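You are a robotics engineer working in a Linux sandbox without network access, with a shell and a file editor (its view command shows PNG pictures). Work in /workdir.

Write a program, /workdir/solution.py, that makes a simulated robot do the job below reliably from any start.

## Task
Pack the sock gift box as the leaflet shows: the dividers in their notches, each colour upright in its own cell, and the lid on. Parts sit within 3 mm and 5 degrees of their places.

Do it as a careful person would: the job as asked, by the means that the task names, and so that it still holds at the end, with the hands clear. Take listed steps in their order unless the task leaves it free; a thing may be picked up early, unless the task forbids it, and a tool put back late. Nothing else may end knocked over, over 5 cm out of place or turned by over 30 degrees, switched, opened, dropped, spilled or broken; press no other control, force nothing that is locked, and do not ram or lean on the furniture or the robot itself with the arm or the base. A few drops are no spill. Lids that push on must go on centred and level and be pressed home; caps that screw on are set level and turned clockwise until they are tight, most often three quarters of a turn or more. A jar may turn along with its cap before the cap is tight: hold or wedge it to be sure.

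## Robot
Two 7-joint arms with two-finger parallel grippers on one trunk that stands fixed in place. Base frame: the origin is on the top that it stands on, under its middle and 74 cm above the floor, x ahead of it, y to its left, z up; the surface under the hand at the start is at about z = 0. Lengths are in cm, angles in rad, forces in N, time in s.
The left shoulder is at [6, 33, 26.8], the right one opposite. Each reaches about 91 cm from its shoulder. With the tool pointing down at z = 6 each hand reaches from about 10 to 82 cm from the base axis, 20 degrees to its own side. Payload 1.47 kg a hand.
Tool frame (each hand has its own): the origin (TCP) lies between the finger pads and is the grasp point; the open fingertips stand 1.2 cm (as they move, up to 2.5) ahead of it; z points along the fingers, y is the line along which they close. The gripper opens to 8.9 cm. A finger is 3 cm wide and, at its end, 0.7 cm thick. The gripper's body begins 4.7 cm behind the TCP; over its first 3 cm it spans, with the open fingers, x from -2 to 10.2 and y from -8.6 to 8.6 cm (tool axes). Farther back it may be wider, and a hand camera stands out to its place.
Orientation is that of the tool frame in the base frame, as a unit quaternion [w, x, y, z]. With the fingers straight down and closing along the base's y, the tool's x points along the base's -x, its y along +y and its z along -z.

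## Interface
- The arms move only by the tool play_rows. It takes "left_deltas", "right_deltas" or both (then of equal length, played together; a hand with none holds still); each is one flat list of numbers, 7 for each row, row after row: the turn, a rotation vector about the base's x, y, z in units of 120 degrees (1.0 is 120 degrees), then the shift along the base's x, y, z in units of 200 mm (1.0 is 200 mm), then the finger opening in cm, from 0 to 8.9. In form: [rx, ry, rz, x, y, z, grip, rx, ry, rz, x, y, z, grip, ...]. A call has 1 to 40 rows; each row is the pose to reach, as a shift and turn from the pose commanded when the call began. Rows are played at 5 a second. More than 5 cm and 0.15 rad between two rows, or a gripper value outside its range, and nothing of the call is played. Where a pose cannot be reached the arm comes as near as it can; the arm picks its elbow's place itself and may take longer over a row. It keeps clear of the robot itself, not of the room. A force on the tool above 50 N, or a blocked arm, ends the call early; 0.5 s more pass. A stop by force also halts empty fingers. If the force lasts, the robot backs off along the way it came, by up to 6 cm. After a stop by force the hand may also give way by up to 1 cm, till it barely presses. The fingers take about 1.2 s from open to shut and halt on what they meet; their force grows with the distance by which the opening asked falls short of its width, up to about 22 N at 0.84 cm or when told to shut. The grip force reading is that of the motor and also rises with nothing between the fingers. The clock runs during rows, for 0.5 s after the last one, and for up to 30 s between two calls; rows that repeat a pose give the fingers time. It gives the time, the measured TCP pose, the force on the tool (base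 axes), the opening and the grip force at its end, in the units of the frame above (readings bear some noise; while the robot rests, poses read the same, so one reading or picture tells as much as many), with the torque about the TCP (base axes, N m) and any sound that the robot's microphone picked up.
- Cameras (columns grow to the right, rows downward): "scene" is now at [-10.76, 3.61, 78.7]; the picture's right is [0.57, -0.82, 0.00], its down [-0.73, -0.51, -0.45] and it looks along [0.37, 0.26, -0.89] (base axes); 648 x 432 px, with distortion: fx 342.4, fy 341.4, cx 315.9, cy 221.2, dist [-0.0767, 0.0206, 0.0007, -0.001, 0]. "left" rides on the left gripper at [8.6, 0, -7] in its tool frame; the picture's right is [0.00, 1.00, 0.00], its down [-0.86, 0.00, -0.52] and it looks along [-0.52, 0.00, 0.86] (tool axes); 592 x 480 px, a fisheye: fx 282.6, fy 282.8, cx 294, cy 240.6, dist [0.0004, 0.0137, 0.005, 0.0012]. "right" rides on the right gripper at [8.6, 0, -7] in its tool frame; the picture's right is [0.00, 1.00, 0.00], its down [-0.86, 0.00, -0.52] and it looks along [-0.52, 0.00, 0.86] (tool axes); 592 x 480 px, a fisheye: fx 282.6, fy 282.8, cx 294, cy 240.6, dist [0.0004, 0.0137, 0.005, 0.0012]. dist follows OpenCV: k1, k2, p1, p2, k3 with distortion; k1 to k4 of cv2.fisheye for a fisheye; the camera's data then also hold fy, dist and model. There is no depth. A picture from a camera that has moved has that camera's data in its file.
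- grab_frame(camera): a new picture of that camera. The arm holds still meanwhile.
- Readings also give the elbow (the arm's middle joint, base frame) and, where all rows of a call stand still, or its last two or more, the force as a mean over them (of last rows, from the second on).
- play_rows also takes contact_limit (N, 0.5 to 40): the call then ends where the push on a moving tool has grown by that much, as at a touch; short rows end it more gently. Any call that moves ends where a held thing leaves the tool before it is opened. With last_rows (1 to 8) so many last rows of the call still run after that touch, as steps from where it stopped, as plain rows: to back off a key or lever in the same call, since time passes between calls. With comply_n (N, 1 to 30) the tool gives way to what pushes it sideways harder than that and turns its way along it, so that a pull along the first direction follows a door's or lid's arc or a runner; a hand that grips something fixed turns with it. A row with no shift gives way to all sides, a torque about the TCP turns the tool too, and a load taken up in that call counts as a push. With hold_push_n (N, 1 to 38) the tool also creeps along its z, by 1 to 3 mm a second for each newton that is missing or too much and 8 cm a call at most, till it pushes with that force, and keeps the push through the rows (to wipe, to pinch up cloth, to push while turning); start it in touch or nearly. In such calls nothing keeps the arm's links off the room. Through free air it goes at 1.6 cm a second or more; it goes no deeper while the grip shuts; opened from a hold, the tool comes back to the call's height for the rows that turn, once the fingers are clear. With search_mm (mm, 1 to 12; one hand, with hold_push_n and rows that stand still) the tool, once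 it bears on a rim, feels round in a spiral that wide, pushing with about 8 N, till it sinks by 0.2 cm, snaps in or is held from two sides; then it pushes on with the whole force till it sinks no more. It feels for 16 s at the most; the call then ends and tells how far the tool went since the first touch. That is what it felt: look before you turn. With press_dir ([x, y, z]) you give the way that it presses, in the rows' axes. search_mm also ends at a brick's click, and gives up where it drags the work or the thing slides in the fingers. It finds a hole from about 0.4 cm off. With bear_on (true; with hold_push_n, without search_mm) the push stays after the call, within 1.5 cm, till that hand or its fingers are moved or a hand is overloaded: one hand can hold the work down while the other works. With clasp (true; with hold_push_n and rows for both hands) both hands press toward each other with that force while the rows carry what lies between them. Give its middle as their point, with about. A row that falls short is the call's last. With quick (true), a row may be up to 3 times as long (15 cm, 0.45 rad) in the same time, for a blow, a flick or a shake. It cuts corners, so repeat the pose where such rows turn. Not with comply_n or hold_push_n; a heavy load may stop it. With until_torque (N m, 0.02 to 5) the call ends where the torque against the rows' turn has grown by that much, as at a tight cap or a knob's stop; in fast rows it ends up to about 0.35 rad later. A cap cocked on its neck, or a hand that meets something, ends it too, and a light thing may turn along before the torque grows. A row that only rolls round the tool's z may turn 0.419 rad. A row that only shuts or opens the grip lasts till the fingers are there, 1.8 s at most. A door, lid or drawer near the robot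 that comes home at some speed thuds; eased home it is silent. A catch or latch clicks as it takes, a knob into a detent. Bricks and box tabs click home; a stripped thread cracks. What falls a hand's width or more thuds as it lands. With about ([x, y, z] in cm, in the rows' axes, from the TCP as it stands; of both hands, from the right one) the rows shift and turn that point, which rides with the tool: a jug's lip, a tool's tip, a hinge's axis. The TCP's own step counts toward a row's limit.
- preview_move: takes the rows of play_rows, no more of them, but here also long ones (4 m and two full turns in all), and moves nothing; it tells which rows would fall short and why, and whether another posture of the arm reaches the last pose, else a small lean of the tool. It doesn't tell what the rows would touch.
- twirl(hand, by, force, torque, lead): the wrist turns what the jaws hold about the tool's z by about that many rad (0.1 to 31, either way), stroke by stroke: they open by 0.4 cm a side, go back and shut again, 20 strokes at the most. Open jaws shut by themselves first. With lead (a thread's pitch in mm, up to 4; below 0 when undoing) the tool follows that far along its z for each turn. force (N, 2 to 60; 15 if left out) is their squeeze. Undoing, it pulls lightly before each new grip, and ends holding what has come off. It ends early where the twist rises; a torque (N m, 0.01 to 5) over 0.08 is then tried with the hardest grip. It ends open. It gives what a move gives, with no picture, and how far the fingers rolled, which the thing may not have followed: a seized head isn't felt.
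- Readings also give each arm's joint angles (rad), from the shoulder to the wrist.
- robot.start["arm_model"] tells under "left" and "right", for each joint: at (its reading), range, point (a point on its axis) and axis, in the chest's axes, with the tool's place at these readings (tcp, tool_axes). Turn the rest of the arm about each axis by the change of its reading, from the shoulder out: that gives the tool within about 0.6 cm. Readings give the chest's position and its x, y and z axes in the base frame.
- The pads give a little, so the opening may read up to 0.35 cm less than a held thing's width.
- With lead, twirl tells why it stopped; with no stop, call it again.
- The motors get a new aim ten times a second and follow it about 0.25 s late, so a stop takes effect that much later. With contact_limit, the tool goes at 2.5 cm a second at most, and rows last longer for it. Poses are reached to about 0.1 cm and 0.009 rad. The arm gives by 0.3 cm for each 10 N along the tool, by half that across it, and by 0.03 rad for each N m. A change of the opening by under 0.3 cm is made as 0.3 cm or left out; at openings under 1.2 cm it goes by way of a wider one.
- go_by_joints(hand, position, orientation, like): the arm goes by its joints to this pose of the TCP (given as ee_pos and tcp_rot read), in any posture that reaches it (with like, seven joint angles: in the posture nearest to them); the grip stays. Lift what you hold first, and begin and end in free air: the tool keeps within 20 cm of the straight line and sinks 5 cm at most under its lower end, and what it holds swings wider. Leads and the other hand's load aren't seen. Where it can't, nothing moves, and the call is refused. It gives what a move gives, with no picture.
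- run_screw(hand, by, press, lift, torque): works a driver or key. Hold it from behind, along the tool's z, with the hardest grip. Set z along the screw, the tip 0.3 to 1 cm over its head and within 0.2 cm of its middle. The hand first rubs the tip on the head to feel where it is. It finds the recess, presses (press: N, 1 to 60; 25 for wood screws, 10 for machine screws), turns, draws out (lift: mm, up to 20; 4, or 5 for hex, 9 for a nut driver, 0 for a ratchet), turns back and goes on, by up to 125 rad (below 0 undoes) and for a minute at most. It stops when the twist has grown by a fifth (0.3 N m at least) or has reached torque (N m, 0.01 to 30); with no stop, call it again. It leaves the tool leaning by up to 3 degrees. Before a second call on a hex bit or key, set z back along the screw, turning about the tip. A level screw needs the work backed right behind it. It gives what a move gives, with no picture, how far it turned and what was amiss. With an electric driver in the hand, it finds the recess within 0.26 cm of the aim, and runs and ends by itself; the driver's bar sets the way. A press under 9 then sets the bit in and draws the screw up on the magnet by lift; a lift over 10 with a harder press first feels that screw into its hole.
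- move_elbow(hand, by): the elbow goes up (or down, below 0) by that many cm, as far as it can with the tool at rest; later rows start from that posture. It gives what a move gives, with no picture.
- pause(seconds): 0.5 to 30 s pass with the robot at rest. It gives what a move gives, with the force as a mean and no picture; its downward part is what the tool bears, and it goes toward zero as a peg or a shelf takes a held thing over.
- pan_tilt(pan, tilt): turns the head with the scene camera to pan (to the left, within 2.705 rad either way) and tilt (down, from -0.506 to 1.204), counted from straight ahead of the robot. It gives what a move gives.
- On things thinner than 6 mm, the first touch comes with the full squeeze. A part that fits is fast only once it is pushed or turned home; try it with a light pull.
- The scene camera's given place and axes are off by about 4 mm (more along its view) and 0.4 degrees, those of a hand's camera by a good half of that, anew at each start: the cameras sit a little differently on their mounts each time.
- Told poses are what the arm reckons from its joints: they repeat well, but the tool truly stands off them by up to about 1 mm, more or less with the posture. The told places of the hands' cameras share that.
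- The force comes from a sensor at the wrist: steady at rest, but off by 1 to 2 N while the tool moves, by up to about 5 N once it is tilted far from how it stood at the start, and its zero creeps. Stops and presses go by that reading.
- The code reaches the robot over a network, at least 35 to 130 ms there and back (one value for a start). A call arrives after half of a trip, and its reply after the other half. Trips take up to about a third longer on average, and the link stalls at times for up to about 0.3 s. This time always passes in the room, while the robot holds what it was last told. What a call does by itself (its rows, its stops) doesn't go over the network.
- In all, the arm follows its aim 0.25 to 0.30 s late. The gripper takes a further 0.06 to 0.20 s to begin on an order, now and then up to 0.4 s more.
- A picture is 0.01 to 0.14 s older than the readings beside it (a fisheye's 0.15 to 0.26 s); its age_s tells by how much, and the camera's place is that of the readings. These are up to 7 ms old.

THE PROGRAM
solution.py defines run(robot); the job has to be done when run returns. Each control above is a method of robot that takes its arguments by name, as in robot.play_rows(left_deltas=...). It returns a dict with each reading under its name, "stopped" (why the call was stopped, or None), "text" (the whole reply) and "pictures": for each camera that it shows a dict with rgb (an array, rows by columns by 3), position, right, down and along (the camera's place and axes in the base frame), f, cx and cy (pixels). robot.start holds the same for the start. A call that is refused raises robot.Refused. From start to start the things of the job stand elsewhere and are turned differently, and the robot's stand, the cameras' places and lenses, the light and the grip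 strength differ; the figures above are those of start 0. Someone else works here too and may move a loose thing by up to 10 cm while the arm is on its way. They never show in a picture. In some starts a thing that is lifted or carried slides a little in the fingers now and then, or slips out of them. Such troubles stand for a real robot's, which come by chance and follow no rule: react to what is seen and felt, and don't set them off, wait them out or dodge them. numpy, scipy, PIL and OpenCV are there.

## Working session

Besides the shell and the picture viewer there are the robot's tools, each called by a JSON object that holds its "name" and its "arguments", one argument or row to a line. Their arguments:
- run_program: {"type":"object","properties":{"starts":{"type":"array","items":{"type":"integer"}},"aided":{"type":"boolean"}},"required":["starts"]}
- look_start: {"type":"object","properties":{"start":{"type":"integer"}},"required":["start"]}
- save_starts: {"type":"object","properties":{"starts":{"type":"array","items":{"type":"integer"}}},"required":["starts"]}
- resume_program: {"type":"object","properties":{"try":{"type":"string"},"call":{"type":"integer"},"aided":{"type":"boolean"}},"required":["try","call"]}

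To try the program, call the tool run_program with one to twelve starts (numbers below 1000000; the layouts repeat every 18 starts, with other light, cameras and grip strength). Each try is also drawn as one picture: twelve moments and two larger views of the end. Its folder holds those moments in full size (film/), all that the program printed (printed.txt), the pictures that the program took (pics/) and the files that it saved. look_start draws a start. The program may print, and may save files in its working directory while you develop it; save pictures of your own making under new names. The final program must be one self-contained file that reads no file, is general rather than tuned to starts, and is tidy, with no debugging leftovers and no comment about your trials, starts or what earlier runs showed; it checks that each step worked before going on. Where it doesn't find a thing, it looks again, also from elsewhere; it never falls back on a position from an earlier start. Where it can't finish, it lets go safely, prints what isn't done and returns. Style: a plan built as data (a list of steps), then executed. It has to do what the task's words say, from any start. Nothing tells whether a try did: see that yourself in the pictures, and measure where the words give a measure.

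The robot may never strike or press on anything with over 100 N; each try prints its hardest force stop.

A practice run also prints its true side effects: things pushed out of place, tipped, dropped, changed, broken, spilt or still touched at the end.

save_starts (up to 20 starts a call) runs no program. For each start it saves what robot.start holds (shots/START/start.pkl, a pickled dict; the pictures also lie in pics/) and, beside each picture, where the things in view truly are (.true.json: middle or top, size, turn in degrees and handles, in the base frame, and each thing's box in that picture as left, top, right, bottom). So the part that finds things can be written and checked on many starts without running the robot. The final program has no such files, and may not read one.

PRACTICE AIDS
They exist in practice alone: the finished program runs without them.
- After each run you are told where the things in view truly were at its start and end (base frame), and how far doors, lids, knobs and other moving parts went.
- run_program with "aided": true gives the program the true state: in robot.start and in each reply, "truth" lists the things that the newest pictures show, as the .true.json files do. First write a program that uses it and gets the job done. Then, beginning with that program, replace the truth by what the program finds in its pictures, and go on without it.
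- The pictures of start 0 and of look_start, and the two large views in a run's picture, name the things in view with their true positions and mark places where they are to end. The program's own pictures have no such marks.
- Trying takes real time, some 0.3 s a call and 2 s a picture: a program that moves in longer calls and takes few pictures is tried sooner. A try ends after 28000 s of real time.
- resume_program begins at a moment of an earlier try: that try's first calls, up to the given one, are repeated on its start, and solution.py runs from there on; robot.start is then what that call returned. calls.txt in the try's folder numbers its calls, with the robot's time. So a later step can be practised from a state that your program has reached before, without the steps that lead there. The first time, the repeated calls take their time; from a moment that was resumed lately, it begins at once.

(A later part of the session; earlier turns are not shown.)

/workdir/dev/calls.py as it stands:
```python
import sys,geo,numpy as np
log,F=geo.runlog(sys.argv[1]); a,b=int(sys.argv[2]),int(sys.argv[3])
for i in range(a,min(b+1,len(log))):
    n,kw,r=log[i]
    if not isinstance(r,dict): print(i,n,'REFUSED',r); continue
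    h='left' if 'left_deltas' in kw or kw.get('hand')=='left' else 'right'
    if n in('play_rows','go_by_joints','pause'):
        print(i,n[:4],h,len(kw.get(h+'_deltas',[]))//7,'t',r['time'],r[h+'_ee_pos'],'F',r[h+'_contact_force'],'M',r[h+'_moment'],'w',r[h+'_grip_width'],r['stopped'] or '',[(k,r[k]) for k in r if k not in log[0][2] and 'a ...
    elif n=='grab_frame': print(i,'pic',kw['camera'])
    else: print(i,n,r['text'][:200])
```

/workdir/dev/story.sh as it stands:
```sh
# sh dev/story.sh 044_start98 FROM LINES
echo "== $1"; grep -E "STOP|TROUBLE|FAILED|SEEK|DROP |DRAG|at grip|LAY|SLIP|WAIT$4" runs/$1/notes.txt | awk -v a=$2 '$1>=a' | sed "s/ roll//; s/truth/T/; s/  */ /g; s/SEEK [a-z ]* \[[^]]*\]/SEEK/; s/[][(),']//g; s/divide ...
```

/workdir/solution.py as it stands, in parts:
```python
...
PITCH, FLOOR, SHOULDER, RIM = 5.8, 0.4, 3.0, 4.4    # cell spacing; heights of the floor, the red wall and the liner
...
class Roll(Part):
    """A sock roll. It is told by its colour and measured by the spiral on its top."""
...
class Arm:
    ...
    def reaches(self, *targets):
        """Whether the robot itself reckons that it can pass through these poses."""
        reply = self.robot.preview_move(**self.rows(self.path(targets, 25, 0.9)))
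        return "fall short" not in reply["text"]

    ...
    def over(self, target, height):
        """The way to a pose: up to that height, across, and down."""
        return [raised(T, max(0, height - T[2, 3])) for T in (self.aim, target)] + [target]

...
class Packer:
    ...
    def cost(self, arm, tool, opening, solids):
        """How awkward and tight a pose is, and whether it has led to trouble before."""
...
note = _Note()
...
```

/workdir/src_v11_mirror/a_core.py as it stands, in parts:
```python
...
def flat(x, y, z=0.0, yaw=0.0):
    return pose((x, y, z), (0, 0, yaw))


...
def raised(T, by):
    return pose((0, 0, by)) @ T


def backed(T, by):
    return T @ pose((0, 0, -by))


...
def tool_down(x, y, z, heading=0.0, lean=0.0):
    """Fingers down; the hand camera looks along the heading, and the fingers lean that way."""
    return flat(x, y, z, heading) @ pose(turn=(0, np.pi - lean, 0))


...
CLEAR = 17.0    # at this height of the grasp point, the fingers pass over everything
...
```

{"name": "run_program", "arguments": {
  "starts": [82,93,97,98,99,76,90,124,125,126],
  "aided": true
}}

```text
start 82: the program ran to its end; ended at 1229 s after 590 calls; force stops 0; side effects: none; picture: runs/046_start82/film.png
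truly, at the start (base frame, cm): sock box middle [26.2, 20.3, 2.2], turned -98.0 degrees; long divider middle [37.6, 52.2, 3.1], turned -66.0 degrees; short divider middle [28.3, 48.0, 3.1], turned -66.0 degrees; short divider middle [31.4, 49.4, 3.1], turned -66.0 degrees; short divider middle [34.5, 50.8, 3.1], turned -66.0 degrees; red sock roll middle [33.5, -16.0, 3.1], turned -91.0 degrees; orange sock roll middle [12.4, -12.4, 3.1], turned -42.0 degrees; yellow sock roll middle [43.1, -8.2, 3.1], turned -1.0 degrees; green sock roll middle [10.4, 3.4, 3.1], turned 72.0 degrees; white sock roll middle [26.7, 1.9, 3.1], turned 95.0 degrees; blue sock roll middle [42.6, 2.5, 3.1], turned 173.0 degrees; pink sock roll middle [22.3, -5.3, 3.1], turned 167.0 degrees; purple sock roll middle [30.3, -6.9, 3.1], turned -138.0 degrees; sock box lid middle [42.6, 20.8, 3.2], turned -90.0 degrees; leaflet middle [61.3, 21.7, 13.3], turned -88.0 degrees; slotted block middle [33.0, 50.1, 1.2], turned -66.0 degrees
truly, at the end (base frame, cm): sock box middle [25.2, 20.3, 2.2], turned -98.0 degrees; long divider middle [25.2, 20.3, 2.3], turned -98.0 degrees; short divider middle [26.1, 26.0, 2.3], turned 172.0 degrees; short divider middle [25.2, 20.3, 2.3], turned 172.0 degrees; short divider middle [24.5, 14.6, 2.3], turned 172.0 degrees; red sock roll middle [29.3, 28.5, 3.5], turned -55.0 degrees; orange sock roll middle [28.5, 22.7, 3.5], turned -35.0 degrees; yellow sock roll middle [27.7, 17.0, 3.5], turned 35.0 degrees; green sock roll middle [26.9, 11.3, 3.5], turned -162.0 degrees; white sock roll middle [23.6, 29.4, 3.5], turned -26.0 degrees; blue sock roll middle [22.8, 23.6, 3.5], turned 162.0 degrees; pink sock roll middle [21.9, 17.9, 3.5], turned 174.0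 degrees; purple sock roll middle [21.1, 12.1, 3.5], turned -116.0 degrees; sock box lid middle [25.1, 20.3, 6.2], turned -98.0 degrees; taped stock carton middle [58.0, -31.0, 6.5], turned -88.0 degrees; slotted block middle [33.0, 50.1, 1.2], turned -66.0 degrees
The box is packed and closed.
cpu 73

start 93: the program ran to its end; ended at 1539 s after 809 calls; force stops 0; side effects: none; picture: runs/046_start93/film.png
truly, at the start (base frame, cm): sock box middle [23.2, 15.5, 2.2], turned -95.0 degrees; long divider middle [35.5, 44.6, 3.1], turned -92.0 degrees; short divider middle [25.3, 44.9, 3.1], turned -92.0 degrees; short divider middle [28.7, 44.8, 3.1], turned -92.0 degrees; short divider middle [32.1, 44.7, 3.1], turned -92.0 degrees; red sock roll middle [37.0, -20.8, 3.1], turned -75.0 degrees; orange sock roll middle [9.0, -8.1, 3.1], turned -51.0 degrees; yellow sock roll middle [40.1, -12.5, 3.1], turned 22.0 degrees; green sock roll middle [21.1, -2.5, 3.1], turned 43.0 degrees; white sock roll middle [29.9, -1.4, 3.1], turned 96.0 degrees; blue sock roll middle [42.1, -1.3, 3.1], turned 170.0 degrees; pink sock roll middle [21.3, -12.9, 3.1], turned 169.0 degrees; purple sock roll middle [30.0, -12.8, 3.1], turned -115.0 degrees; sock box lid middle [40.4, 17.7, 3.2], turned -91.0 degrees; leaflet middle [60.6, 12.4, 13.3], turned -90.0 degrees; slotted block middle [30.4, 44.7, 1.2], turned -92.0 degrees
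truly, at the end (base frame, cm): sock box middle [21.8, 15.7, 2.2], turned -95.0 degrees; long divider middle [21.9, 15.7, 2.3], turned -95.0 degrees; short divider middle [22.3, 21.4, 2.3], turned 175.0 degrees; short divider middle [21.3, 9.9, 2.3], turned 175.0 degrees; short divider middle [21.9, 15.7, 2.3], turned 175.0 degrees; red sock roll middle [25.4, 24.1, 3.5], turned -84.0 degrees; orange sock roll middle [25.0, 18.3, 3.5], turned -80.0 degrees; yellow sock roll middle [24.5, 12.5, 3.5], turned 156.0 degrees; green sock roll middle [24.0, 6.7, 3.5], turned 43.0 degrees; white sock roll middle [19.7, 24.5, 3.5], turned 121.0 degrees; blue sock roll middle [19.2, 18.7, 3.5], turned 50.0 degrees; pink sock roll middle [18.7, 13.0, 3.5], turned -151.0 degrees; purple sock roll middle [18.2, 7.2, 3.5], turned -63.0 degrees; sock box lid middle [21.8, 15.6, 6.2], turned -95.0 degrees; taped stock carton middle [58.0, -36.0, 6.5], turned -88.0 degrees; slotted block middle [30.4, 44.7, 1.2], turned -91.0 degrees
The box is packed and closed.
cpu 151

start 97: the program ran to its end; ended at 1264 s after 602 calls; force stops 0; side effects: none; picture: runs/046_start97/film.png
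truly, at the start (base frame, cm): sock box middle [25.0, 21.0, 2.2], turned -97.0 degrees; long divider middle [22.1, 49.5, 3.1], turned -53.0 degrees; short divider middle [14.0, 43.3, 3.1], turned -53.0 degrees; short divider middle [16.7, 45.3, 3.1], turned -53.0 degrees; short divider middle [19.4, 47.4, 3.1], turned -53.0 degrees; red sock roll middle [33.0, -14.2, 3.1], turned -95.0 degrees; orange sock roll middle [21.9, -14.0, 3.1], turned -79.0 degrees; yellow sock roll middle [45.8, -7.0, 3.1], turned 2.0 degrees; green sock roll middle [21.1, 2.8, 3.1], turned 58.0 degrees; white sock roll middle [29.5, 2.0, 3.1], turned 93.0 degrees; blue sock roll middle [42.7, 1.7, 3.1], turned 121.0 degrees; pink sock roll middle [14.0, -6.6, 3.1], turned -143.0 degrees; purple sock roll middle [30.0, -6.5, 3.1], turned -121.0 degrees; sock box lid middle [41.9, 20.9, 3.2], turned -93.0 degrees; leaflet middle [61.3, 20.3, 13.3], turned -90.0 degrees; slotted block middle [18.0, 46.4, 1.2], turned -53.0 degrees
truly, at the end (base frame, cm): sock box middle [24.0, 20.7, 2.2], turned -97.0 degrees; long divider middle [24.0, 20.7, 2.3], turned -97.0 degrees; short divider middle [23.3, 15.0, 2.3], turned 173.0 degrees; short divider middle [24.0, 20.7, 2.3], turned 173.0 degrees; short divider middle [24.7, 26.5, 2.3], turned 173.0 degrees; red sock roll middle [27.9, 29.0, 3.5], turned -56.0 degrees; orange sock roll middle [27.3, 23.3, 3.5], turned -56.0 degrees; yellow sock roll middle [26.5, 17.6, 3.5], turned 26.0 degrees; green sock roll middle [25.9, 11.8, 3.5], turned 25.0 degrees; white sock roll middle [22.2, 29.7, 3.5], turned -8.0 degrees; blue sock roll middle [21.5, 24.0, 3.5], turned 114.0 degrees; pink sock roll middle [20.9, 18.3, 3.5], turned -99.0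 degrees; purple sock roll middle [20.2, 12.4, 3.5], turned -92.0 degrees; sock box lid middle [24.0, 20.7, 6.2], turned -97.0 degrees; slotted block middle [18.1, 46.5, 1.2], turned -53.0 degrees; taped stock carton middle [58.0, -31.0, 6.5], turned -88.0 degrees
The box is packed and closed.
cpu 66

start 98: the program ran to its end; ended at 1886 s after 1159 calls; force stops 0; side effects: none; picture: runs/046_start98/film.png
truly, at the start (base frame, cm): sock box middle [25.2, 23.9, 2.2], turned -90.0 degrees; long divider middle [24.5, 52.2, 3.1], turned -111.0 degrees; short divider middle [15.0, 55.8, 3.1], turned -111.0 degrees; short divider middle [18.2, 54.6, 3.1], turned -111.0 degrees; short divider middle [21.4, 53.4, 3.1], turned -111.0 degrees; red sock roll middle [36.5, -10.5, 3.1], turned -94.0 degrees; orange sock roll middle [17.3, -13.4, 3.1], turned -69.0 degrees; yellow sock roll middle [43.8, -1.4, 3.1], turned -4.0 degrees; green sock roll middle [11.9, 10.5, 3.1], turned 69.0 degrees; white sock roll middle [24.5, 6.5, 3.1], turned 94.0 degrees; blue sock roll middle [44.4, 12.5, 3.1], turned 119.0 degrees; pink sock roll middle [32.2, 6.7, 3.1], turned -173.0 degrees; purple sock roll middle [26.7, -4.9, 3.1], turned -97.0 degrees; sock box lid middle [40.9, 31.9, 3.2], turned -87.0 degrees; leaflet middle [60.6, 18.8, 13.3], turned -89.0 degrees; slotted block middle [19.8, 54.0, 1.2], turned -111.0 degrees
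truly, at the end (base frame, cm): sock box middle [23.7, 23.6, 2.2], turned -90.0 degrees; long divider middle [23.7, 23.6, 2.3], turned 90.0 degrees; short divider middle [23.7, 29.4, 2.3], turned -180.0 degrees; short divider middle [23.7, 23.6, 2.3], turned -180.0 degrees; short divider middle [23.7, 17.7, 2.3], turned -180.0 degrees; red sock roll middle [26.6, 32.4, 3.5], turned -44.0 degrees; orange sock roll middle [26.6, 26.5, 3.5], turned -55.0 degrees; yellow sock roll middle [26.7, 20.7, 3.5], turned -6.0 degrees; green sock roll middle [26.6, 14.8, 3.5], turned 53.0 degrees; white sock roll middle [20.8, 32.2, 3.5], turned -145.0 degrees; blue sock roll middle [23.9, 4.3, 2.4], turned 97.0 degrees; pink sock roll middle [32.2, 6.7, 3.1], turned -173.0 degrees; purple sock roll middle [26.7, -4.9, 3.1], turned -97.0 degrees; sock box lid middle [40.9, 32.3, 3.2], turned -88.0 degrees; slotted block middle [19.8, 54.0, 1.2], turned -111.0 degrees; taped stock carton middle [58.0, -26.0, 6.5], turned -88.0 degrees
Stopped: the blue roll is not between the fingers as expected. Not done: stand the blue roll in its cell; stand the pink roll in its cell; stand the purple roll in its cell; see that every roll stands in its cell; put the lid on; take the hands clear.
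cpu 245

start 99: the program ran to its end; ended at 1040 s after 481 calls; force stops 0; side effects: none; picture: runs/046_start99/film.png
truly, at the start (base frame, cm): sock box middle [24.8, 21.5, 2.2], turned -92.0 degrees; long divider middle [33.2, 49.3, 3.1], turned -117.0 degrees; short divider middle [24.0, 53.9, 3.1], turned -117.0 degrees; short divider middle [27.1, 52.3, 3.1], turned -117.0 degrees; short divider middle [30.1, 50.8, 3.1], turned -117.0 degrees; red sock roll middle [30.3, -16.5, 3.1], turned -116.0 degrees; orange sock roll middle [19.0, -14.9, 3.1], turned -44.0 degrees; yellow sock roll middle [38.8, -6.8, 3.1], turned 6.0 degrees; green sock roll middle [21.8, 3.0, 3.1], turned 62.0 degrees; white sock roll middle [30.0, 1.5, 3.1], turned 98.0 degrees; blue sock roll middle [41.7, 1.5, 3.1], turned 149.0 degrees; pink sock roll middle [18.4, -6.0, 3.1], turned -131.0 degrees; purple sock roll middle [27.7, -7.8, 3.1], turned -108.0 degrees; sock box lid middle [41.8, 19.9, 3.2], turned -83.0 degrees; gift box middle [60.0, 71.0, 14.0], turned -82.0 degrees; leaflet middle [62.6, 18.1, 13.3], turned -90.0 degrees
truly, at the end (base frame, cm): sock box middle [23.9, 21.3, 2.2], turned -92.0 degrees; long divider middle [24.0, 21.3, 2.3], turned -92.0 degrees; short divider middle [24.2, 27.1, 2.3], turned 177.0 degrees; short divider middle [24.0, 21.3, 2.3], turned 178.0 degrees; short divider middle [23.7, 15.5, 2.3], turned 178.0 degrees; red sock roll middle [27.2, 29.8, 3.5], turned -73.0 degrees; orange sock roll middle [26.9, 24.1, 3.5], turned -15.0 degrees; yellow sock roll middle [26.7, 18.3, 3.5], turned 33.0 degrees; green sock roll middle [26.4, 12.4, 3.5], turned 45.0 degrees; white sock roll middle [21.4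, 30.1, 3.5], turned 130.0 degrees; blue sock roll middle [21.1, 24.3, 3.5], turned 162.0 degrees; pink sock roll middle [20.9, 18.5, 3.5], turned -139.0 degrees; purple sock roll middle [20.7, 12.7, 3.5], turned -64.0 degrees; sock box lid middle [24.0, 21.3, 6.2], turned -92.0 degrees; slotted block middle [28.6, 51.6, 1.2], turned -117.0 degrees; taped stock carton middle [58.0, -31.0, 6.5], turned -88.0 degrees
The box is packed and closed.
cpu 52

start 76: the program ran to its end; ended at 1236 s after 586 calls; force stops 0; side effects: none; picture: runs/046_start76/film.png
truly, at the start (base frame, cm): sock box middle [25.5, 20.0, 2.2], turned -90.0 degrees; long divider middle [23.4, 45.3, 3.1], turned -72.0 degrees; short divider middle [13.7, 42.2, 3.1], turned -72.0 degrees; short divider middle [17.0, 43.2, 3.1], turned -72.0 degrees; short divider middle [20.2, 44.3, 3.1], turned -72.0 degrees; red sock roll middle [30.4, -15.7, 3.1], turned -75.0 degrees; orange sock roll middle [21.1, -14.2, 3.1], turned -61.0 degrees; yellow sock roll middle [45.9, -3.4, 3.1], turned -8.0 degrees; green sock roll middle [11.8, 1.7, 3.1], turned 17.0 degrees; white sock roll middle [26.4, 2.1, 3.1], turned 125.0 degrees; blue sock roll middle [44.6, 8.3, 3.1], turned 142.0 degrees; pink sock roll middle [21.8, -5.9, 3.1], turned -171.0 degrees; purple sock roll middle [35.1, -8.0, 3.1], turned -114.0 degrees; sock box lid middle [42.2, 27.2, 3.2], turned -97.0 degrees; leaflet middle [62.6, 16.7, 13.3], turned -90.0 degrees; slotted block middle [18.6, 43.7, 1.2], turned -72.0 degrees
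truly, at the end (base frame, cm): sock box middle [24.4, 19.6, 2.2], turned -89.0 degrees; long divider middle [24.5, 19.6, 2.3], turned -89.0 degrees; short divider middle [24.5, 19.6, 2.3], turned -179.0 degrees; short divider middle [24.4, 25.5, 2.3], turned -179.0 degrees; short divider middle [24.5, 13.8, 2.3], turned -179.0 degrees; red sock roll middle [27.3, 28.4, 3.5], turned -46.0 degrees; orange sock roll middle [27.3, 22.5, 3.5], turned 81.0 degrees; yellow sock roll middle [27.4, 16.8, 3.5], turned -67.0 degrees; green sock roll middle [27.5, 11.0, 3.5], turned 1.0 degrees; white sock roll middle [21.4, 28.4, 3.5], turned 141.0 degrees; blue sock roll middle [21.5, 22.4, 3.5], turned 173.0 degrees; pink sock roll middle [21.6, 16.7, 3.5], turned -151.0 degrees; purple sock roll middle [21.7, 10.9, 3.5], turned -84.0 degrees; sock box lid middle [24.4, 19.6, 6.2], turned -89.0 degrees; slotted block middle [18.6, 43.7, 1.2], turned -72.0 degrees; taped stock carton middle [58.0, -31.0, 6.5], turned -88.0 degrees
The box is packed and closed.
cpu 79

start 90: the program crashed; ended at 1296 s after 1402 calls; force stops 0; side effects: none; picture: runs/046_start90/film.png
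truly, at the start (base frame, cm): sock box middle [24.7, 30.0, 2.2], turned -92.0 degrees; long divider middle [22.4, 62.0, 3.1], turned -57.0 degrees; short divider middle [13.9, 56.4, 3.1], turned -57.0 degrees; short divider middle [16.7, 58.3, 3.1], turned -57.0 degrees; short divider middle [19.6, 60.1, 3.1], turned -57.0 degrees; red sock roll middle [33.8, -7.6, 3.1], turned -63.0 degrees; orange sock roll middle [18.1, -6.3, 3.1], turned -25.0 degrees; yellow sock roll middle [38.0, 1.1, 3.1], turned 19.0 degrees; green sock roll middle [11.6, 21.7, 3.1], turned 77.0 degrees; white sock roll middle [26.2, 11.9, 3.1], turned 93.0 degrees; blue sock roll middle [39.0, 12.3, 3.1], turned 144.0 degrees; pink sock roll middle [16.8, 4.1, 3.1], turned 166.0 degrees; purple sock roll middle [25.2, 3.9, 3.1], turned -109.0 degrees; sock box lid middle [40.7, 31.1, 3.2], turned -89.0 degrees; slotted block middle [18.1, 59.2, 1.2], turned -57.0 degrees; taped stock carton middle [58.0, -21.0, 6.5], turned -88.0 degrees
truly, at the end (base frame, cm): sock box middle [23.4, 29.6, 2.2], turned -92.0 degrees; long divider middle [23.5, 29.6, 2.3], turned -92.0 degrees; short divider middle [23.7, 35.4, 2.3], turned 178.0 degrees; short divider middle [23.5, 29.6, 2.3], turned 178.0 degrees; short divider middle [23.3, 23.8, 2.3], turned 178.0 degrees; red sock roll middle [26.7, 38.2, 3.5], turned 15.0 degrees; orange sock roll middle [26.5, 32.4, 3.5], turned -13.0 degrees; yellow sock roll middle [26.3, 26.6, 3.5], turned 46.0 degrees; green sock roll middle [4.4, 22.3, 3.1], turned 101.0 degrees; white sock roll middle [26.2, 11.9, 3.1], turned 93.0 degrees; blue sock roll middle [39.0, 12.3, 3.1], turned 144.0 degrees; pink sock roll middle [16.8, 4.1, 3.1], turned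 166.0 degrees; purple sock roll middle [25.2, 3.9, 3.1], turned -109.0 degrees; sock box lid middle [40.8, 31.1, 3.2], turned -88.0 degrees; slotted block middle [18.2, 59.2, 1.2], turned -57.0 degrees; taped stock carton middle [58.0, -21.0, 6.5], turned -88.0 degrees
cpu 129
Traceback (most recent call last):
  File "solution.py", line 1864, in run
    _run(r)
    ~~~~^^^
  File "solution.py", line 1804, in run
    reason = packer.attempt(action, *arguments)
  File "solution.py", line 1777, in attempt
    action(*arguments)
    ~~~~~~^^^^^^^^^^^^
  File "solution.py", line 1722, in pack
    way = self.choose(part)
  File "solution.py", line 1517, in choose
    ways = [way, *self.detours(part)] if way is None or way.cost > 5 else [way]
           ^^^^^^^^^^^^^^^^^^^^^^^^^^
  File "solution.py", line 1503, in detours
    yield self.way_by(part, self.free_spots(part), part.righting_grips if lies(part.pose) else part.relay_grips, 1)
          ~~~~~~~~~~~^^^^^^^^^^^^^^^^^^^^^^^^^^^^^^^^^^^^^^^^^^^^^^^^^^^^^^^^^^^^^^^^^^^^^^^^^^^^^^^^^^^^^^^^^^^^^^
  File "solution.py", line 1493, in way_by
    relay = onward and self.best_way(part, part.pose, spot, grips)
                       ~~~~~~~~~~~~~^^^^^^^^^^^^^^^^^^^^^^^^^^^^^^
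  File "solution.py", line 1444, in best_way
    takes = arm.reaches(*arm.over(pick, CLEAR))
  File "solution.py", line 1037, in reaches
    reply = self.robot.preview_move(**self.rows(self.path(targets, 25, 0.9)))
  File "solution.py", line 1851, in call
    if len(s._log) > note.limit: raise SystemError('too many calls')
                                 ^^^^^^^^^^^^^^^^^^^^^^^^^^^^^^^^^^^
SystemError: too many calls

start 124: the program ran to its end; ended at 1865 s after 1168 calls; force stops 0; side effects: none; picture: runs/046_start124/film.png
truly, at the start (base frame, cm): sock box middle [23.9, 20.1, 2.2], turned -91.0 degrees; long divider middle [27.1, 45.8, 3.1], turned -82.0 degrees; short divider middle [17.0, 44.4, 3.1], turned -82.0 degrees; short divider middle [20.4, 44.9, 3.1], turned -82.0 degrees; short divider middle [23.7, 45.4, 3.1], turned -82.0 degrees; red sock roll middle [32.9, -18.4, 3.1], turned -77.0 degrees; orange sock roll middle [13.2, -3.3, 3.1], turned -58.0 degrees; yellow sock roll middle [46.0, -7.0, 3.1], turned 30.0 degrees; green sock roll middle [8.9, 10.1, 3.1], turned 27.0 degrees; white sock roll middle [22.6, 2.5, 3.1], turned 117.0 degrees; blue sock roll middle [38.0, 1.5, 3.1], turned 145.0 degrees; pink sock roll middle [21.2, -7.4, 3.1], turned 161.0 degrees; purple sock roll middle [30.3, -8.1, 3.1], turned -118.0 degrees; sock box lid middle [41.2, 19.4, 3.2], turned -96.0 degrees; leaflet middle [61.1, 20.6, 13.3], turned -87.0 degrees; taped stock carton middle [58.0, -31.0, 6.5], turned -88.0 degrees
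truly, at the end (base frame, cm): sock box middle [23.0, 19.8, 2.2], turned -91.0 degrees; long divider middle [23.0, 19.8, 2.3], turned -91.0 degrees; short divider middle [23.1, 25.6, 2.3], turned 179.0 degrees; short divider middle [22.9, 14.0, 2.3], turned 179.0 degrees; short divider middle [23.0, 19.8, 2.3], turned 179.0 degrees; red sock roll middle [26.1, 28.5, 3.5], turned -142.0 degrees; orange sock roll middle [26.0, 22.6, 3.5], turned -15.0 degrees; yellow sock roll middle [25.9, 16.9, 3.5], turned 59.0 degrees; green sock roll middle [25.8, 11.4, 5.6], turned 59.0 degrees; white sock roll middle [20.3, 28.5, 3.5], turned 129.0 degrees; blue sock roll middle [20.2, 22.8, 3.5], turned 174.0 degrees; pink sock roll middle [20.1, 17.0, 3.5], turned 174.0 degrees; purple sock roll middle [30.3, -8.1, 3.1], turned -118.0 degrees; sock box lid middle [41.2, 19.4, 3.2], turned -96.0 degrees; slotted block middle [22.2, 45.1, 1.2], turned -83.0 degrees; taped stock carton middle [58.0, -31.0, 6.5], turned -88.0 degrees
Stopped: no arm reaches the green roll and its place. Not done: see that every roll stands in its cell; put the lid on; take the hands clear.
cpu 368

start 125: the program ran to its end; ended at 1334 s after 718 calls; force stops 0; side effects: none; picture: runs/046_start125/film.png
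truly, at the start (base frame, cm): sock box middle [27.2, 18.9, 2.2], turned -89.0 degrees; long divider middle [35.8, 47.5, 3.1], turned -64.0 degrees; short divider middle [26.7, 42.9, 3.1], turned -64.0 degrees; short divider middle [29.7, 44.5, 3.1], turned -64.0 degrees; short divider middle [32.7, 46.0, 3.1], turned -64.0 degrees; red sock roll middle [30.3, -14.7, 3.1], turned -80.0 degrees; orange sock roll middle [13.0, -5.6, 3.1], turned -32.0 degrees; yellow sock roll middle [39.6, -7.0, 3.1], turned 3.0 degrees; green sock roll middle [16.0, 8.7, 3.1], turned 74.0 degrees; white sock roll middle [25.3, 1.6, 3.1], turned 84.0 degrees; blue sock roll middle [41.0, 0.5, 3.1], turned 174.0 degrees; pink sock roll middle [21.6, -9.0, 3.1], turned -172.0 degrees; purple sock roll middle [29.8, -7.0, 3.1], turned -118.0 degrees; sock box lid middle [42.5, 22.0, 3.2], turned -90.0 degrees; leaflet middle [60.7, 16.9, 13.3], turned -92.0 degrees; slotted block middle [31.2, 45.2, 1.2], turned -64.0 degrees
truly, at the end (base frame, cm): sock box middle [26.5, 18.6, 2.2], turned -90.0 degrees; long divider middle [26.5, 18.6, 2.3], turned -90.0 degrees; short divider middle [26.6, 24.4, 2.3], turned -180.0 degrees; short divider middle [26.6, 12.8, 2.3], turned -180.0 degrees; short divider middle [26.6, 18.6, 2.3], turned -180.0 degrees; red sock roll middle [29.4, 27.3, 3.5], turned -42.0 degrees; orange sock roll middle [29.4, 21.6, 3.5], turned -56.0 degrees; yellow sock roll middle [29.4, 15.7, 3.5], turned 33.0 degrees; green sock roll middle [29.5, 10.0, 3.5], turned 136.0 degrees; white sock roll middle [23.5, 27.4, 3.5], turned 114.0 degrees; blue sock roll middle [23.6, 21.5, 3.5], turned -169.0 degrees; pink sock roll middle [23.6, 15.6, 3.5], turned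 -157.0 degrees; purple sock roll middle [23.7, 9.9, 3.5], turned -103.0 degrees; sock box lid middle [26.4, 18.6, 6.2], turned -90.0 degrees; taped stock carton middle [58.0, -31.0, 6.5], turned -88.0 degrees; slotted block middle [31.3, 45.3, 1.2], turned -64.0 degrees
The box is packed and closed.
cpu 94

start 126: the program ran to its end; ended at 1106 s after 527 calls; force stops 0; side effects: none; picture: runs/046_start126/film.png
truly, at the start (base frame, cm): sock box middle [24.7, 30.0, 2.2], turned -92.0 degrees; long divider middle [22.4, 62.0, 3.1], turned -57.0 degrees; short divider middle [13.9, 56.4, 3.1], turned -57.0 degrees; short divider middle [16.7, 58.3, 3.1], turned -57.0 degrees; short divider middle [19.6, 60.1, 3.1], turned -57.0 degrees; red sock roll middle [33.8, -7.6, 3.1], turned -63.0 degrees; orange sock roll middle [18.1, -6.3, 3.1], turned -25.0 degrees; yellow sock roll middle [38.0, 1.1, 3.1], turned 19.0 degrees; green sock roll middle [11.6, 21.7, 3.1], turned 77.0 degrees; white sock roll middle [26.2, 11.9, 3.1], turned 93.0 degrees; blue sock roll middle [39.0, 12.3, 3.1], turned 144.0 degrees; pink sock roll middle [16.8, 4.1, 3.1], turned 166.0 degrees; purple sock roll middle [25.2, 3.9, 3.1], turned -109.0 degrees; sock box lid middle [40.7, 31.1, 3.2], turned -89.0 degrees; slotted block middle [18.1, 59.2, 1.2], turned -57.0 degrees; leaflet middle [61.7, 34.1, 13.3], turned -87.0 degrees
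truly, at the end (base frame, cm): sock box middle [23.0, 30.0, 2.2], turned -93.0 degrees; long divider middle [23.1, 30.0, 2.3], turned -93.0 degrees; short divider middle [23.4, 35.7, 2.3], turned 177.0 degrees; short divider middle [23.0, 29.9, 2.3], turned 177.0 degrees; short divider middle [22.8, 24.2, 2.3], turned 177.0 degrees; red sock roll middle [26.3, 38.4, 3.5], turned -35.0 degrees; orange sock roll middle [26.1, 32.7, 3.5], turned -20.0 degrees; yellow sock roll middle [25.7, 27.0, 3.5], turned 46.0 degrees; green sock roll middle [25.5, 21.1, 3.5], turned 135.0 degrees; white sock roll middle [20.6, 38.8, 3.5], turned 165.0 degrees; blue sock roll middle [20.3, 33.0, 3.5], turned 158.0 degrees; pink sock roll middle [20.0, 27.3, 3.5], turned 172.0 degrees; purple sock roll middle [19.7, 21.4, 3.5], turned -97.0 degrees; sock box lid middle [23.1, 29.9, 6.2], turned -93.0 degrees; slotted block middle [18.1, 59.2, 1.2], turned -57.0 degrees; taped stock carton middle [58.0, -21.0, 6.5], turned -88.0 degrees
The box is packed and closed.
cpu 44
```

```bash
cd /workdir && for s in 98 90 124; do echo == $s; grep -n "DROP " runs/046_start$s/notes.txt | cut -c1-90; done; sh dev/story.sh 046_start98 400 45 "|  end "; sh dev/story.sh 046_start90 200 25
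```

```text
== 98
74:176 DROP red roll 1 10 [33.18, 21.37, 14.28]
107:252 DROP yellow roll 1 4 [33.93, 13.98, 14.29]
140:323 DROP white roll 1 2 [23.96, 19.2, 14.26]
359:537 DROP blue roll 1 3 [29.89, 21.64, 14.32]
== 90
64:163 DROP red roll 1 12 [29.95, 32.3, 14.33]
== 124
74:183 DROP red roll 1 13 [26.05, 28.4, 14.29]
175:274 DROP orange roll 1 1 [16.83, 5.59, 14.3]
208:346 DROP green roll 1 5 [25.78, 11.0, 14.3]
281:423 DROP white roll 1 0 [22.97, 8.97, 14.29]
== 046_start98

429 SEEK 24.22 4.76 2.4  90 T 24.1 4.7 2.4 -176.0 90
442 LAY 7.1 stand_up 9.0 relay 13.3 relay
444 TR left hand met something
476 SEEK 24.2  4.75 2.4  90 T 24.1 4.7 2.4 -176.0 90
488 LAY 10.1 stand_up 9.0 relay 13.3 relay
493 end 0.67
537 DROP blue 1 3 29.89 21.64 14.32
538 SLIP blue left 29.89 21.64 14.32
569 SEEK 33.68 14.7  2.4  90 T 33.6 14.6 2.4 173.0 90
619 LAY None None None
619 DRAG  8. -4. left 2.3180062770843506
649 SEEK 34.73 13.99 2.4  90 T 34.7 13.9 2.4 173.0 90
676 LAY None None 14.9 relay
708 SEEK 24.07 4.25 2.4  90 T 23.9 4.3 2.4 97.0 90
738 LAY 6.1 stand_up None 12.4 relay
743 end 0.49
743 at grip 0. 0. 6.2
743 TR blue is not at grip
832 LAY None 10.1 relay 31.5 relay
837 end 0.30
837 at grip -0. -0. 6.2
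837 TR blue is not at grip
872 LAY 9.1 stand_up None 15.4 relay
877 end 0.50
877 at grip  0. -0. 6.2
877 TR blue is not at grip
968 LAY None 13.1 relay 37.5 relay
973 end 0.23
973 at grip  0. -0. 6.2
973 TR blue is not at grip
1008 LAY 12.1 stand_up None 18.4 relay
1013 end 0.50
1013 at grip  0. -0. 6.2
1013 TR blue is not at grip
1100 LAY None 16.1 relay 40.5 relay
1105 end 0.33
1105 at grip  0. -0. 6.2
1105 TR blue is not at grip
1140 LAY 15.1 stand_up None 21.4 relay
1145 end 0.52
1145 at grip  0. -0. 6.2
1145 TR blue is not at grip
1145 FAILED stand the blue in its cell
== 046_start90

236 LAY None 3.5 relay 23.5 relay
330 TR green is not where it was
356 SEEK  4.5  22.35 3.1  0 T 4.4 22.3 3.1 101.0 0
382 LAY None 6.5 relay
386 TR left hand met something
411 SEEK None T 4.4 22.3 3.1 101.0 0
451 LAY 8.6 put_in 5.9 relay
456 TR fingers met something on the way to the green
481 SEEK None T 4.4 22.3 3.1 101.0 0
532 LAY 8.6 put_in 8.2 relay
536 TR left hand met something
561 SEEK None T 4.4 22.3 3.1 101.0 0
612 LAY 8.6 put_in 8.6 relay
616 TR left hand met something
641 SEEK None T 4.4 22.3 3.1 101.0 0
697 LAY 11.6 put_in 8.9 relay
702 TR fingers met something on the way to the green
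727 SEEK None T 4.4 22.3 3.1 101.0 0
1076 LAY 11.6 put_in None
1080 TR left hand met something
1105 SEEK None T 4.4 22.3 3.1 101.0 0
```

```bash
cd /workdir && awk '$1>=300 && $1<=460' runs/046_start90/notes.txt | grep -v spiral | cut -c1-150 | head -50; python dev/calls.py 46_90 383 387 | cut -c1-260; python dev/calls.py 46_90 452 457 | cut -c1-260
```

```text
301 yellow roll right cost 1.1  
312     box [1.00] [-0.04 -0.01]
312     match 0.83
312   in hand [-0.02 -0.    0.  ] -0.9 err [ 0.03  0.08 -0.05] tilt 0 vs 0.8
318     box [1.00] [0.02 0.01]
318   check (([-0.05,  0.03,  0.  ]), 'err [0.1 0.1 0. ] tilt 0 vs 0.0')
320     box [0.85] [ 0.06 -0.02]
327 green roll left cost 4.4  after 5
330 TROUBLE the green roll is not where it was
356   SEEK green roll [12.25 22.    0.  ] (([ 4.5 , 22.35,  3.1 ]), 0) truth [([4.4, 22.3, 3.1], 101.0, 0)]
368 green roll left cost 1.1  
382 green roll left cost 4.4 relay after 12
382   LAY [None, (6.5, 'relay')]
386 TROUBLE the left hand met something
411   SEEK green roll [ 4.5  22.35  0.  ] None truth [([4.4, 22.3, 3.1], 101.0, 0)]
427   SEEK green roll [ 4.5  22.35  0.  ] None truth [([4.4, 22.3, 3.1], 101.0, 0)]
428     box [0.86] [ 0.05 -0.03]
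437 green roll left cost 8.6  after 7
439 green roll left cost 1.1  
451 green roll left cost 3.7 relay after 9
451   LAY [(8.6, 'put_in'), (5.9, 'relay')]
456 TROUBLE the fingers met something on the way to the green roll
383 play left 32 t 707.7 [3.55, 21.81, 16.99] F [-0.5, -0.2, -0.3] M [0.02, -0.08, 0.0] w 7.25  
384 play left 15 t 711.4 [3.59, 21.82, 10.84] F [-0.5, -0.1, -0.1] M [-0.01, -0.07, 0.0] w 7.25  
385 pic left
386 play left 10 t 712.6 [3.58, 21.81, 10.73] F [-0.3, -0.4, -0.2] M [0.04, -0.05, 0.02] w 7.25  [('left hand out of reach, approached as far as the arm can', "row 2 (row 2: the arm would meet the robot's body; short by 0.5 cm and 0.0 rad)")]
387 paus right 0 t 714.7 [36.88, -41.28, 27.98] F [0.2, -0.3, 0.1] M [0.07, 0.02, -0.01] w 0.0  
452 play left 31 t 790.8 [4.84, 21.53, 17.0] F [0.1, 0.1, 0.3] M [-0.04, 0.0, 0.02] w 7.19  
453 play left 15 t 794.5 [4.79, 21.44, 10.85] F [0.0, 0.2, 0.3] M [-0.05, -0.01, 0.03] w 7.19  
454 pic left
455 play left 10 t 797.4 [5.19, 21.53, 7.35] F [-0.1, -0.1, 0.0] M [0.01, -0.01, 0.01] w 7.19  
456 play left 8 t 799.0 [4.81, 21.91, 5.93] F [0.0, -0.2, 0.3] M [0.01, -0.01, 0.01] w 7.19  [('left hand out of reach, approached as far as the arm can', "row 5 (row 5: the arm would meet the robot's body; short by 0.6 cm and 0.0 rad)")]
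457 paus right 0 t 801.0 [36.9, -41.24, 28.04] F [0.1, -0.3, -0.1] M [0.08, 0.02, 0.0] w 0.0  
```

View /workdir/runs/046_start90/film.png

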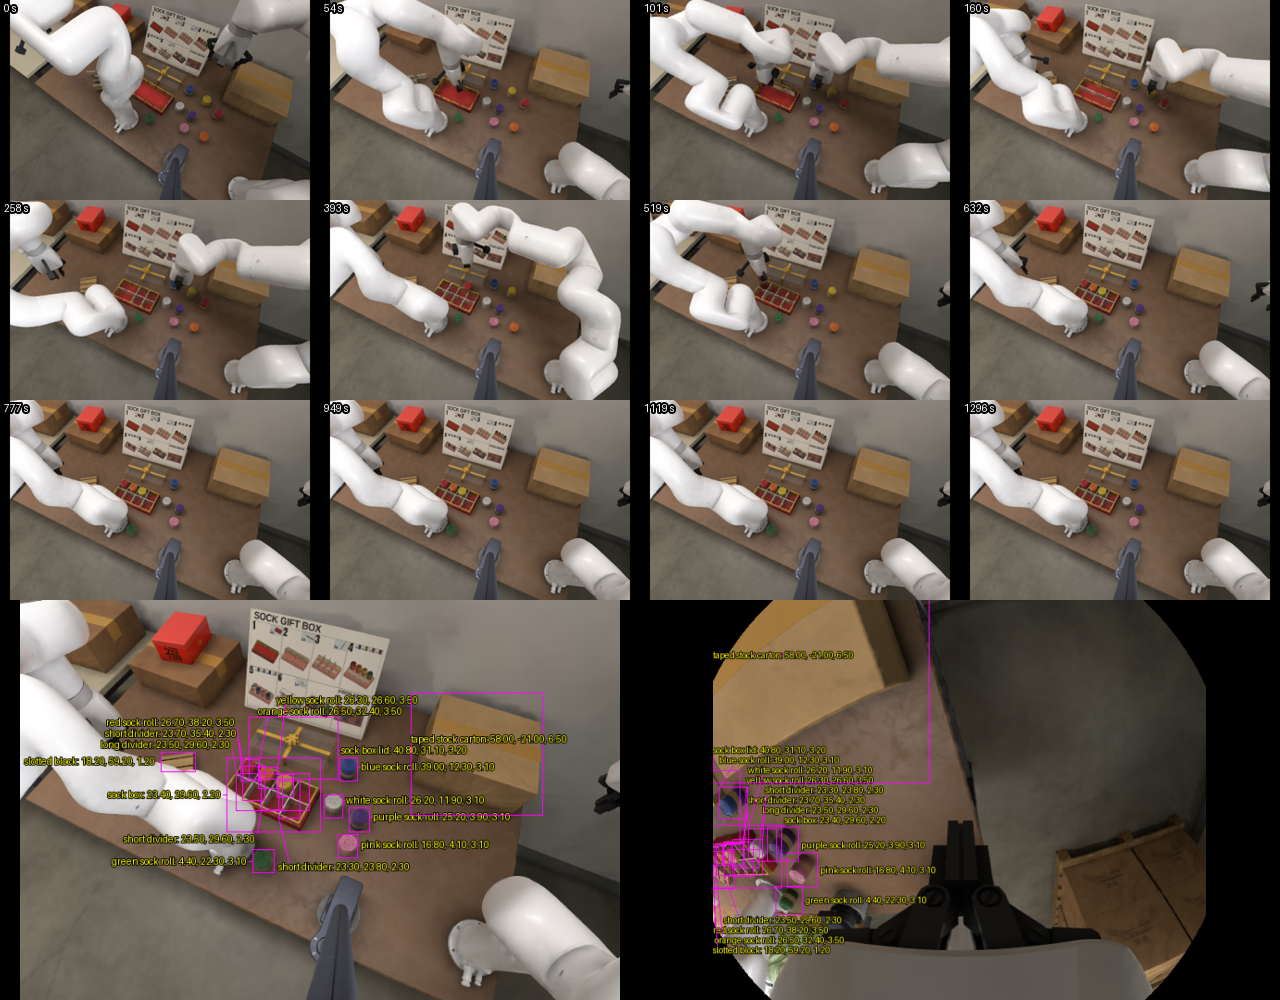

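```bash
cd /workdir && sed -n 354,360p runs/046_start90/calls.txt | cut -c1-120; python dev/calls.py 46_90 355 383 | cut -c1-230; sed -n 1,60p src/a_core.py; ls dev
```

```text
354 681.3 s preview_move
355 681.4 s preview_move
356 681.5 s preview_move
357 688.5 s play_rows
358 688.6 s grab_frame
359 695.2 s play_rows
360 695.8 s preview_move
355 play right 28 t 688.5 [15.76, 15.96, 20.97] F [-0.3, -0.1, -0.2] M [0.05, -0.05, 0.0] w 0.0  
356 pic right
357 play right 28 t 695.2 [36.88, -41.28, 27.99] F [-0.2, -0.2, -0.2] M [0.05, -0.03, 0.0] w 0.0  
358 preview_move right hand would fall short: row 5, 6, 7, 8 (row 5: the arm would meet the robot's body; short by 1.4 cm and 0.541 rad; no clear posture reaches the last pose from here; it does with the tool turned b
359 preview_move left hand would fall short: row 5, 6, 7, 8, 9 (row 5: joint 5, 7 at its end (1 is at the shoulder); short by 2.4 cm and 1.309 rad; another posture of the arm reaches the last pose)
360 preview_move left hand would fall short: row 6, 8, 9 (row 6: the arm would meet the robot's body; short by 6.5 cm and 4.381 rad; another posture of the arm reaches the last pose)
361 preview_move right hand would fall short: row 5, 6, 7 (row 5: the arm would meet the robot's body; short by 2.5 cm and 0.733 rad; no clear posture reaches the last pose from here; it does with the tool turned by [
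362 preview_move right hand would fall short: row 6, 7 (row 6: the arm would meet the other arm; short by 6.6 cm and 0.052 rad; no clear posture reaches the last pose from here; it does with the tool turned by [0.122,
363 preview_move left hand would fall short: row 6, 7, 8, 9, 10 (row 6: joint 5, 7 at its end (1 is at the shoulder); short by 1.6 cm and 1.047 rad; another posture of the arm reaches the last pose)
364 preview_move right hand would fall short: row 5, 6, 7, 8 (row 5: the arm would meet the robot's body; short by 1.6 cm and 0.628 rad; no clear posture reaches the last pose from here; it does with the tool turned b
365 preview_move left hand would fall short: row 6, 8 (row 6: the arm would meet the robot's body; short by 6.3 cm and 4.189 rad; another posture of the arm reaches the last pose)
366 preview_move right hand would fall short: row 6, 7, 8 (row 6: the arm would meet the robot's body; short by 1.4 cm and 0.489 rad; no clear posture reaches the last pose from here; it does with the tool turned by [
367 preview_move every row is in reach
368 preview_move every row is in reach
369 preview_move right hand would fall short: row 5, 6, 7, 8 (row 5: the arm would meet the robot's body; short by 1.4 cm and 0.541 rad; no clear posture reaches the last pose from here; it does with the tool turned b
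370 preview_move left hand would fall short: row 6, 9 (row 6: the arm would meet the robot's body; short by 6.3 cm and 4.206 rad; another posture of the arm reaches the last pose)
371 preview_move right hand would fall short: row 6, 7, 8 (row 6: the arm would meet the robot's body; short by 1.4 cm and 0.489 rad; another posture of the arm reaches the last pose)
372 preview_move left hand would fall short: row 6, 7, 8, 9, 10 (row 6: joint 5, 7 at its end (1 is at the shoulder); short by 1.6 cm and 1.047 rad; another posture of the arm reaches the last pose)
373 preview_move right hand would fall short: row 6, 7 (row 6: the arm would meet the other arm; short by 5.5 cm and 0.052 rad; another posture of the arm reaches the last pose)
374 preview_move right hand would fall short: row 6, 7, 8 (row 6: the arm would meet the robot's body; short by 2.1 cm and 0.75 rad; another posture of the arm reaches the last pose)
375 preview_move left hand would fall short: row 6, 9 (row 6: the arm would meet the robot's body; short by 6.5 cm and 4.346 rad; another posture of the arm reaches the last pose)
376 preview_move right hand would fall short: row 5, 6, 7 (row 5: the arm would meet the robot's body; short by 3.2 cm and 0.96 rad; no clear posture reaches the last pose from here; it does with the tool turned by [0
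377 preview_move right hand would fall short: row 6, 7 (row 6: the arm would meet the other arm; short by 9.6 cm and 0.244 rad; another posture of the arm reaches the last pose)
378 preview_move left hand would fall short: row 5, 6 (row 5: the arm would meet the robot's body; short by 6.0 cm and 0.244 rad; another posture of the arm reaches the last pose)
379 preview_move left hand would fall short: row 5, 6, 7, 8 (row 5: joint 5, 7 at its end (1 is at the shoulder); short by 3.0 cm and 1.501 rad; another posture of the arm reaches the last pose)
380 preview_move right hand would fall short: row 6, 7 (row 6: the arm would meet the other arm; short by 4.1 cm and 0.07 rad; another posture of the arm reaches the last pose)
381 preview_move every row is in reach
382 preview_move every row is in reach
383 play left 32 t 707.7 [3.55, 21.81, 16.99] F [-0.5, -0.2, -0.3] M [0.02, -0.08, 0.0] w 7.25  
"""Packs the sock gift box as its leaflet shows: the long divider, the three short ones, eight rolls by colour, and the lid.

Every part is found in the pictures and measured again just before it is gripped. Over the box it is measured in the
hand, together with the box, then lowered by touch, and checked in its seat. A step that fails looks afresh and tries
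again; a part that has slipped is sought from several sides and stood up from hand to hand.

Lengths are in cm, angles in rad, and poses are 4 x 4 matrices in the base frame."""

import itertools

import cv2
import numpy as np
from scipy.ndimage import uniform_filter
from scipy.signal import detrend
from scipy.spatial.transform import Rotation

# ---------------------------------------------------------------- geometry

X, Y, Z = np.eye(3)


def unit(v):
    return v / np.maximum(np.linalg.norm(v, axis=-1, keepdims=True), 1e-9)


def wrap(angle, period=2 * np.pi):
    return (angle + period / 2) % period - period / 2


def pose(shift=(0, 0, 0), turn=(0, 0, 0)):
    """A 4 x 4 pose from a shift and a rotation vector."""
    T = np.eye(4)
    T[:3, :3] = cv2.Rodrigues(np.array(turn, float))[0]
    T[:3, 3] = shift
    return T


def flat(x, y, z=0.0, yaw=0.0):
    return pose((x, y, z), (0, 0, yaw))


def inverse(T):
    return np.linalg.inv(T)


def place(T, points):
    return np.asarray(points, float) @ T[:3, :3].T + T[:3, 3]


def place_all(poses, points):
    """The points as each of many poses places them."""
    return points @ poses[:, :3, :3].transpose(0, 2, 1) + poses[:, None, :3, 3]


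def changed(T, frame, changes):
    """T shifted and turned in that frame by each row of `changes`."""
    steps = np.tile(np.eye(4), (len(changes), 1, 1))
    steps[:, :3, 3], steps[:, :3, :3] = changes[:, :3], Rotation.from_rotvec(changes[:, 3:]).as_matrix()
    return frame @ steps @ inverse(frame) @ T

ag.py
bad.py
band.py
bd.py
bodygap.py
calls.py
chk.py
drop.py
end.py
exp1.py
exp2.py
exp3.py
geo.py
j1.py
j2.py
kin.py
lib.py
lib0.py
m.py
mk.sh
mkd.sh
mm.py
mont.py
moves.py
n.sh
n2.sh
nom.py
off.py
q.py
rcache.py
reach.py
reachtest.py
rfalse.py
rs.sh
rseek.py
slips.py
story.sh
sub.py
t1.py
t2.py
t_find.py
tband.py
tbox.py
tcal.py
tcol.py
tfind.py
tlid.py
tlid2.py
tpaper.py
tr.py
tseek.py
tside.py
vfield.py
vseek.py
```

```bash
cd /workdir && cat > dev/exp4.py <<'E'

def _exp(robot):
    parts = [Roll("green", flat(0, 0, FLOOR))]
    p = Packer(robot, parts); note.packer = p
    part = parts[0]
    p.box.pose = flat(23.4, 29.6, 0, np.radians(-92))
    solids = p.solids(part)
    for xy in ((4.4, 22.3), (3, 15), (6, 7)):
        start = flat(*xy)
        for arm in p.arms:
            arm.opening = 7.2
            print(xy, arm.name)
            for lean in (0, 0.35, -0.35, 0.7, -0.7, 1.0, -1.0):
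                line = ''
                for a in range(0, 360, 30):
                    tool = start @ flat(0, 0, 0, np.radians(a)) @ tool_down(-0.7 * np.sin(lean), 0, 5.5, 0, lean)
                    c = p.cost(arm, tool, 7.2, solids)
                    if arm is p.left and c == np.inf: line += '    .'; continue
                    look = raised(backed(tool, 2.5), 3.5)
                    ok = arm.reaches(*arm.over(look, CLEAR), backed(tool, 2.5), tool)
                    line += ' %3.1f%s' % (min(c, 9.9), '+' if ok else '-')
                print('%5.2f' % lean, line)
_run = _exp
E
sh build.sh; cat dev/exp4.py >> solution.py; grep -n "^LEANS\|^HAND_BODY\|^WRIST\|^CLEAR\|^WIDE" -A1 src/*.py | cut -c1-200; sed -n 60,110p src/a_core.py
```

```text
src/a_core.py:119:WIDE = 8.9      # the widest opening
src/a_core.py:120:WRIST = 25.0    # how far the wrist lies behind the grasp point
src/a_core.py:121:CLEAR = 17.0    # at this height of the grasp point, the fingers pass over everything
src/a_core.py-122-
--
src/a_core.py:142:HAND_BODY = np.vstack([lattice((-2, 2), (-8.6, -4, 0, 4, 8.6), (-4.7, -7.7)), lattice((6, 10.2), (-2.5, 2.5), (-4.7, -9)),
src/a_core.py-143-                       lattice((-4, 4), (-4, 4), (-10, -17, -WRIST))])
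--
src/c_parts.py:10:LEANS = (0, 0.26, -0.26)
src/c_parts.py-11-SLIDES = [(0, 0, down, 0, tilt, 0) for down in (0, 0.45) for tilt in (0, 0.09, -0.09, 0.2, -0.2)]    # in the tool's frame


def turn_of(T):
    return Rotation.from_matrix(T[:3, :3]).as_rotvec()


def yaw_of(T):
    return np.arctan2(T[1, 0], T[0, 0])


def tilt_of(T):
    """The angle between T's z axis and straight up."""
    return np.arccos(np.clip(T[2, 2], -1, 1))


def raised(T, by):
    return pose((0, 0, by)) @ T


def backed(T, by):
    return T @ pose((0, 0, -by))


def apart(A, B):
    """Distance (cm) and angle (rad) between two poses."""
    return np.linalg.norm(A[:3, 3] - B[:3, 3]), np.linalg.norm(turn_of(A @ inverse(B)))


def turned_alike(A, B):
    return (A[:3, :3] * B[:3, :3]).sum() > 1 + 2 * np.cos(0.4)


def between(A, B, share):
    change = inverse(A) @ B
    return A @ pose(share * change[:3, 3], share * turn_of(change))


def tool_down(x, y, z, heading=0.0, lean=0.0):
    """Fingers down; the hand camera looks along the heading, and the fingers lean that way."""
    return flat(x, y, z, heading) @ pose(turn=(0, np.pi - lean, 0))


def level_grid(height, step, centre=(25, 20), half=(33, 56)):
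    """Points of a level plane, by default over the table in front of the robot; rows run along x, columns along y."""
    xs, ys = (c + step * np.arange(-round(h / step), round(h / step) + 1) for c, h in zip(centre, half))
    return np.stack(np.meshgrid(xs, ys, [height], indexing="ij"), -1)[:, :, 0]


GROUND = level_grid(0, 1)
```

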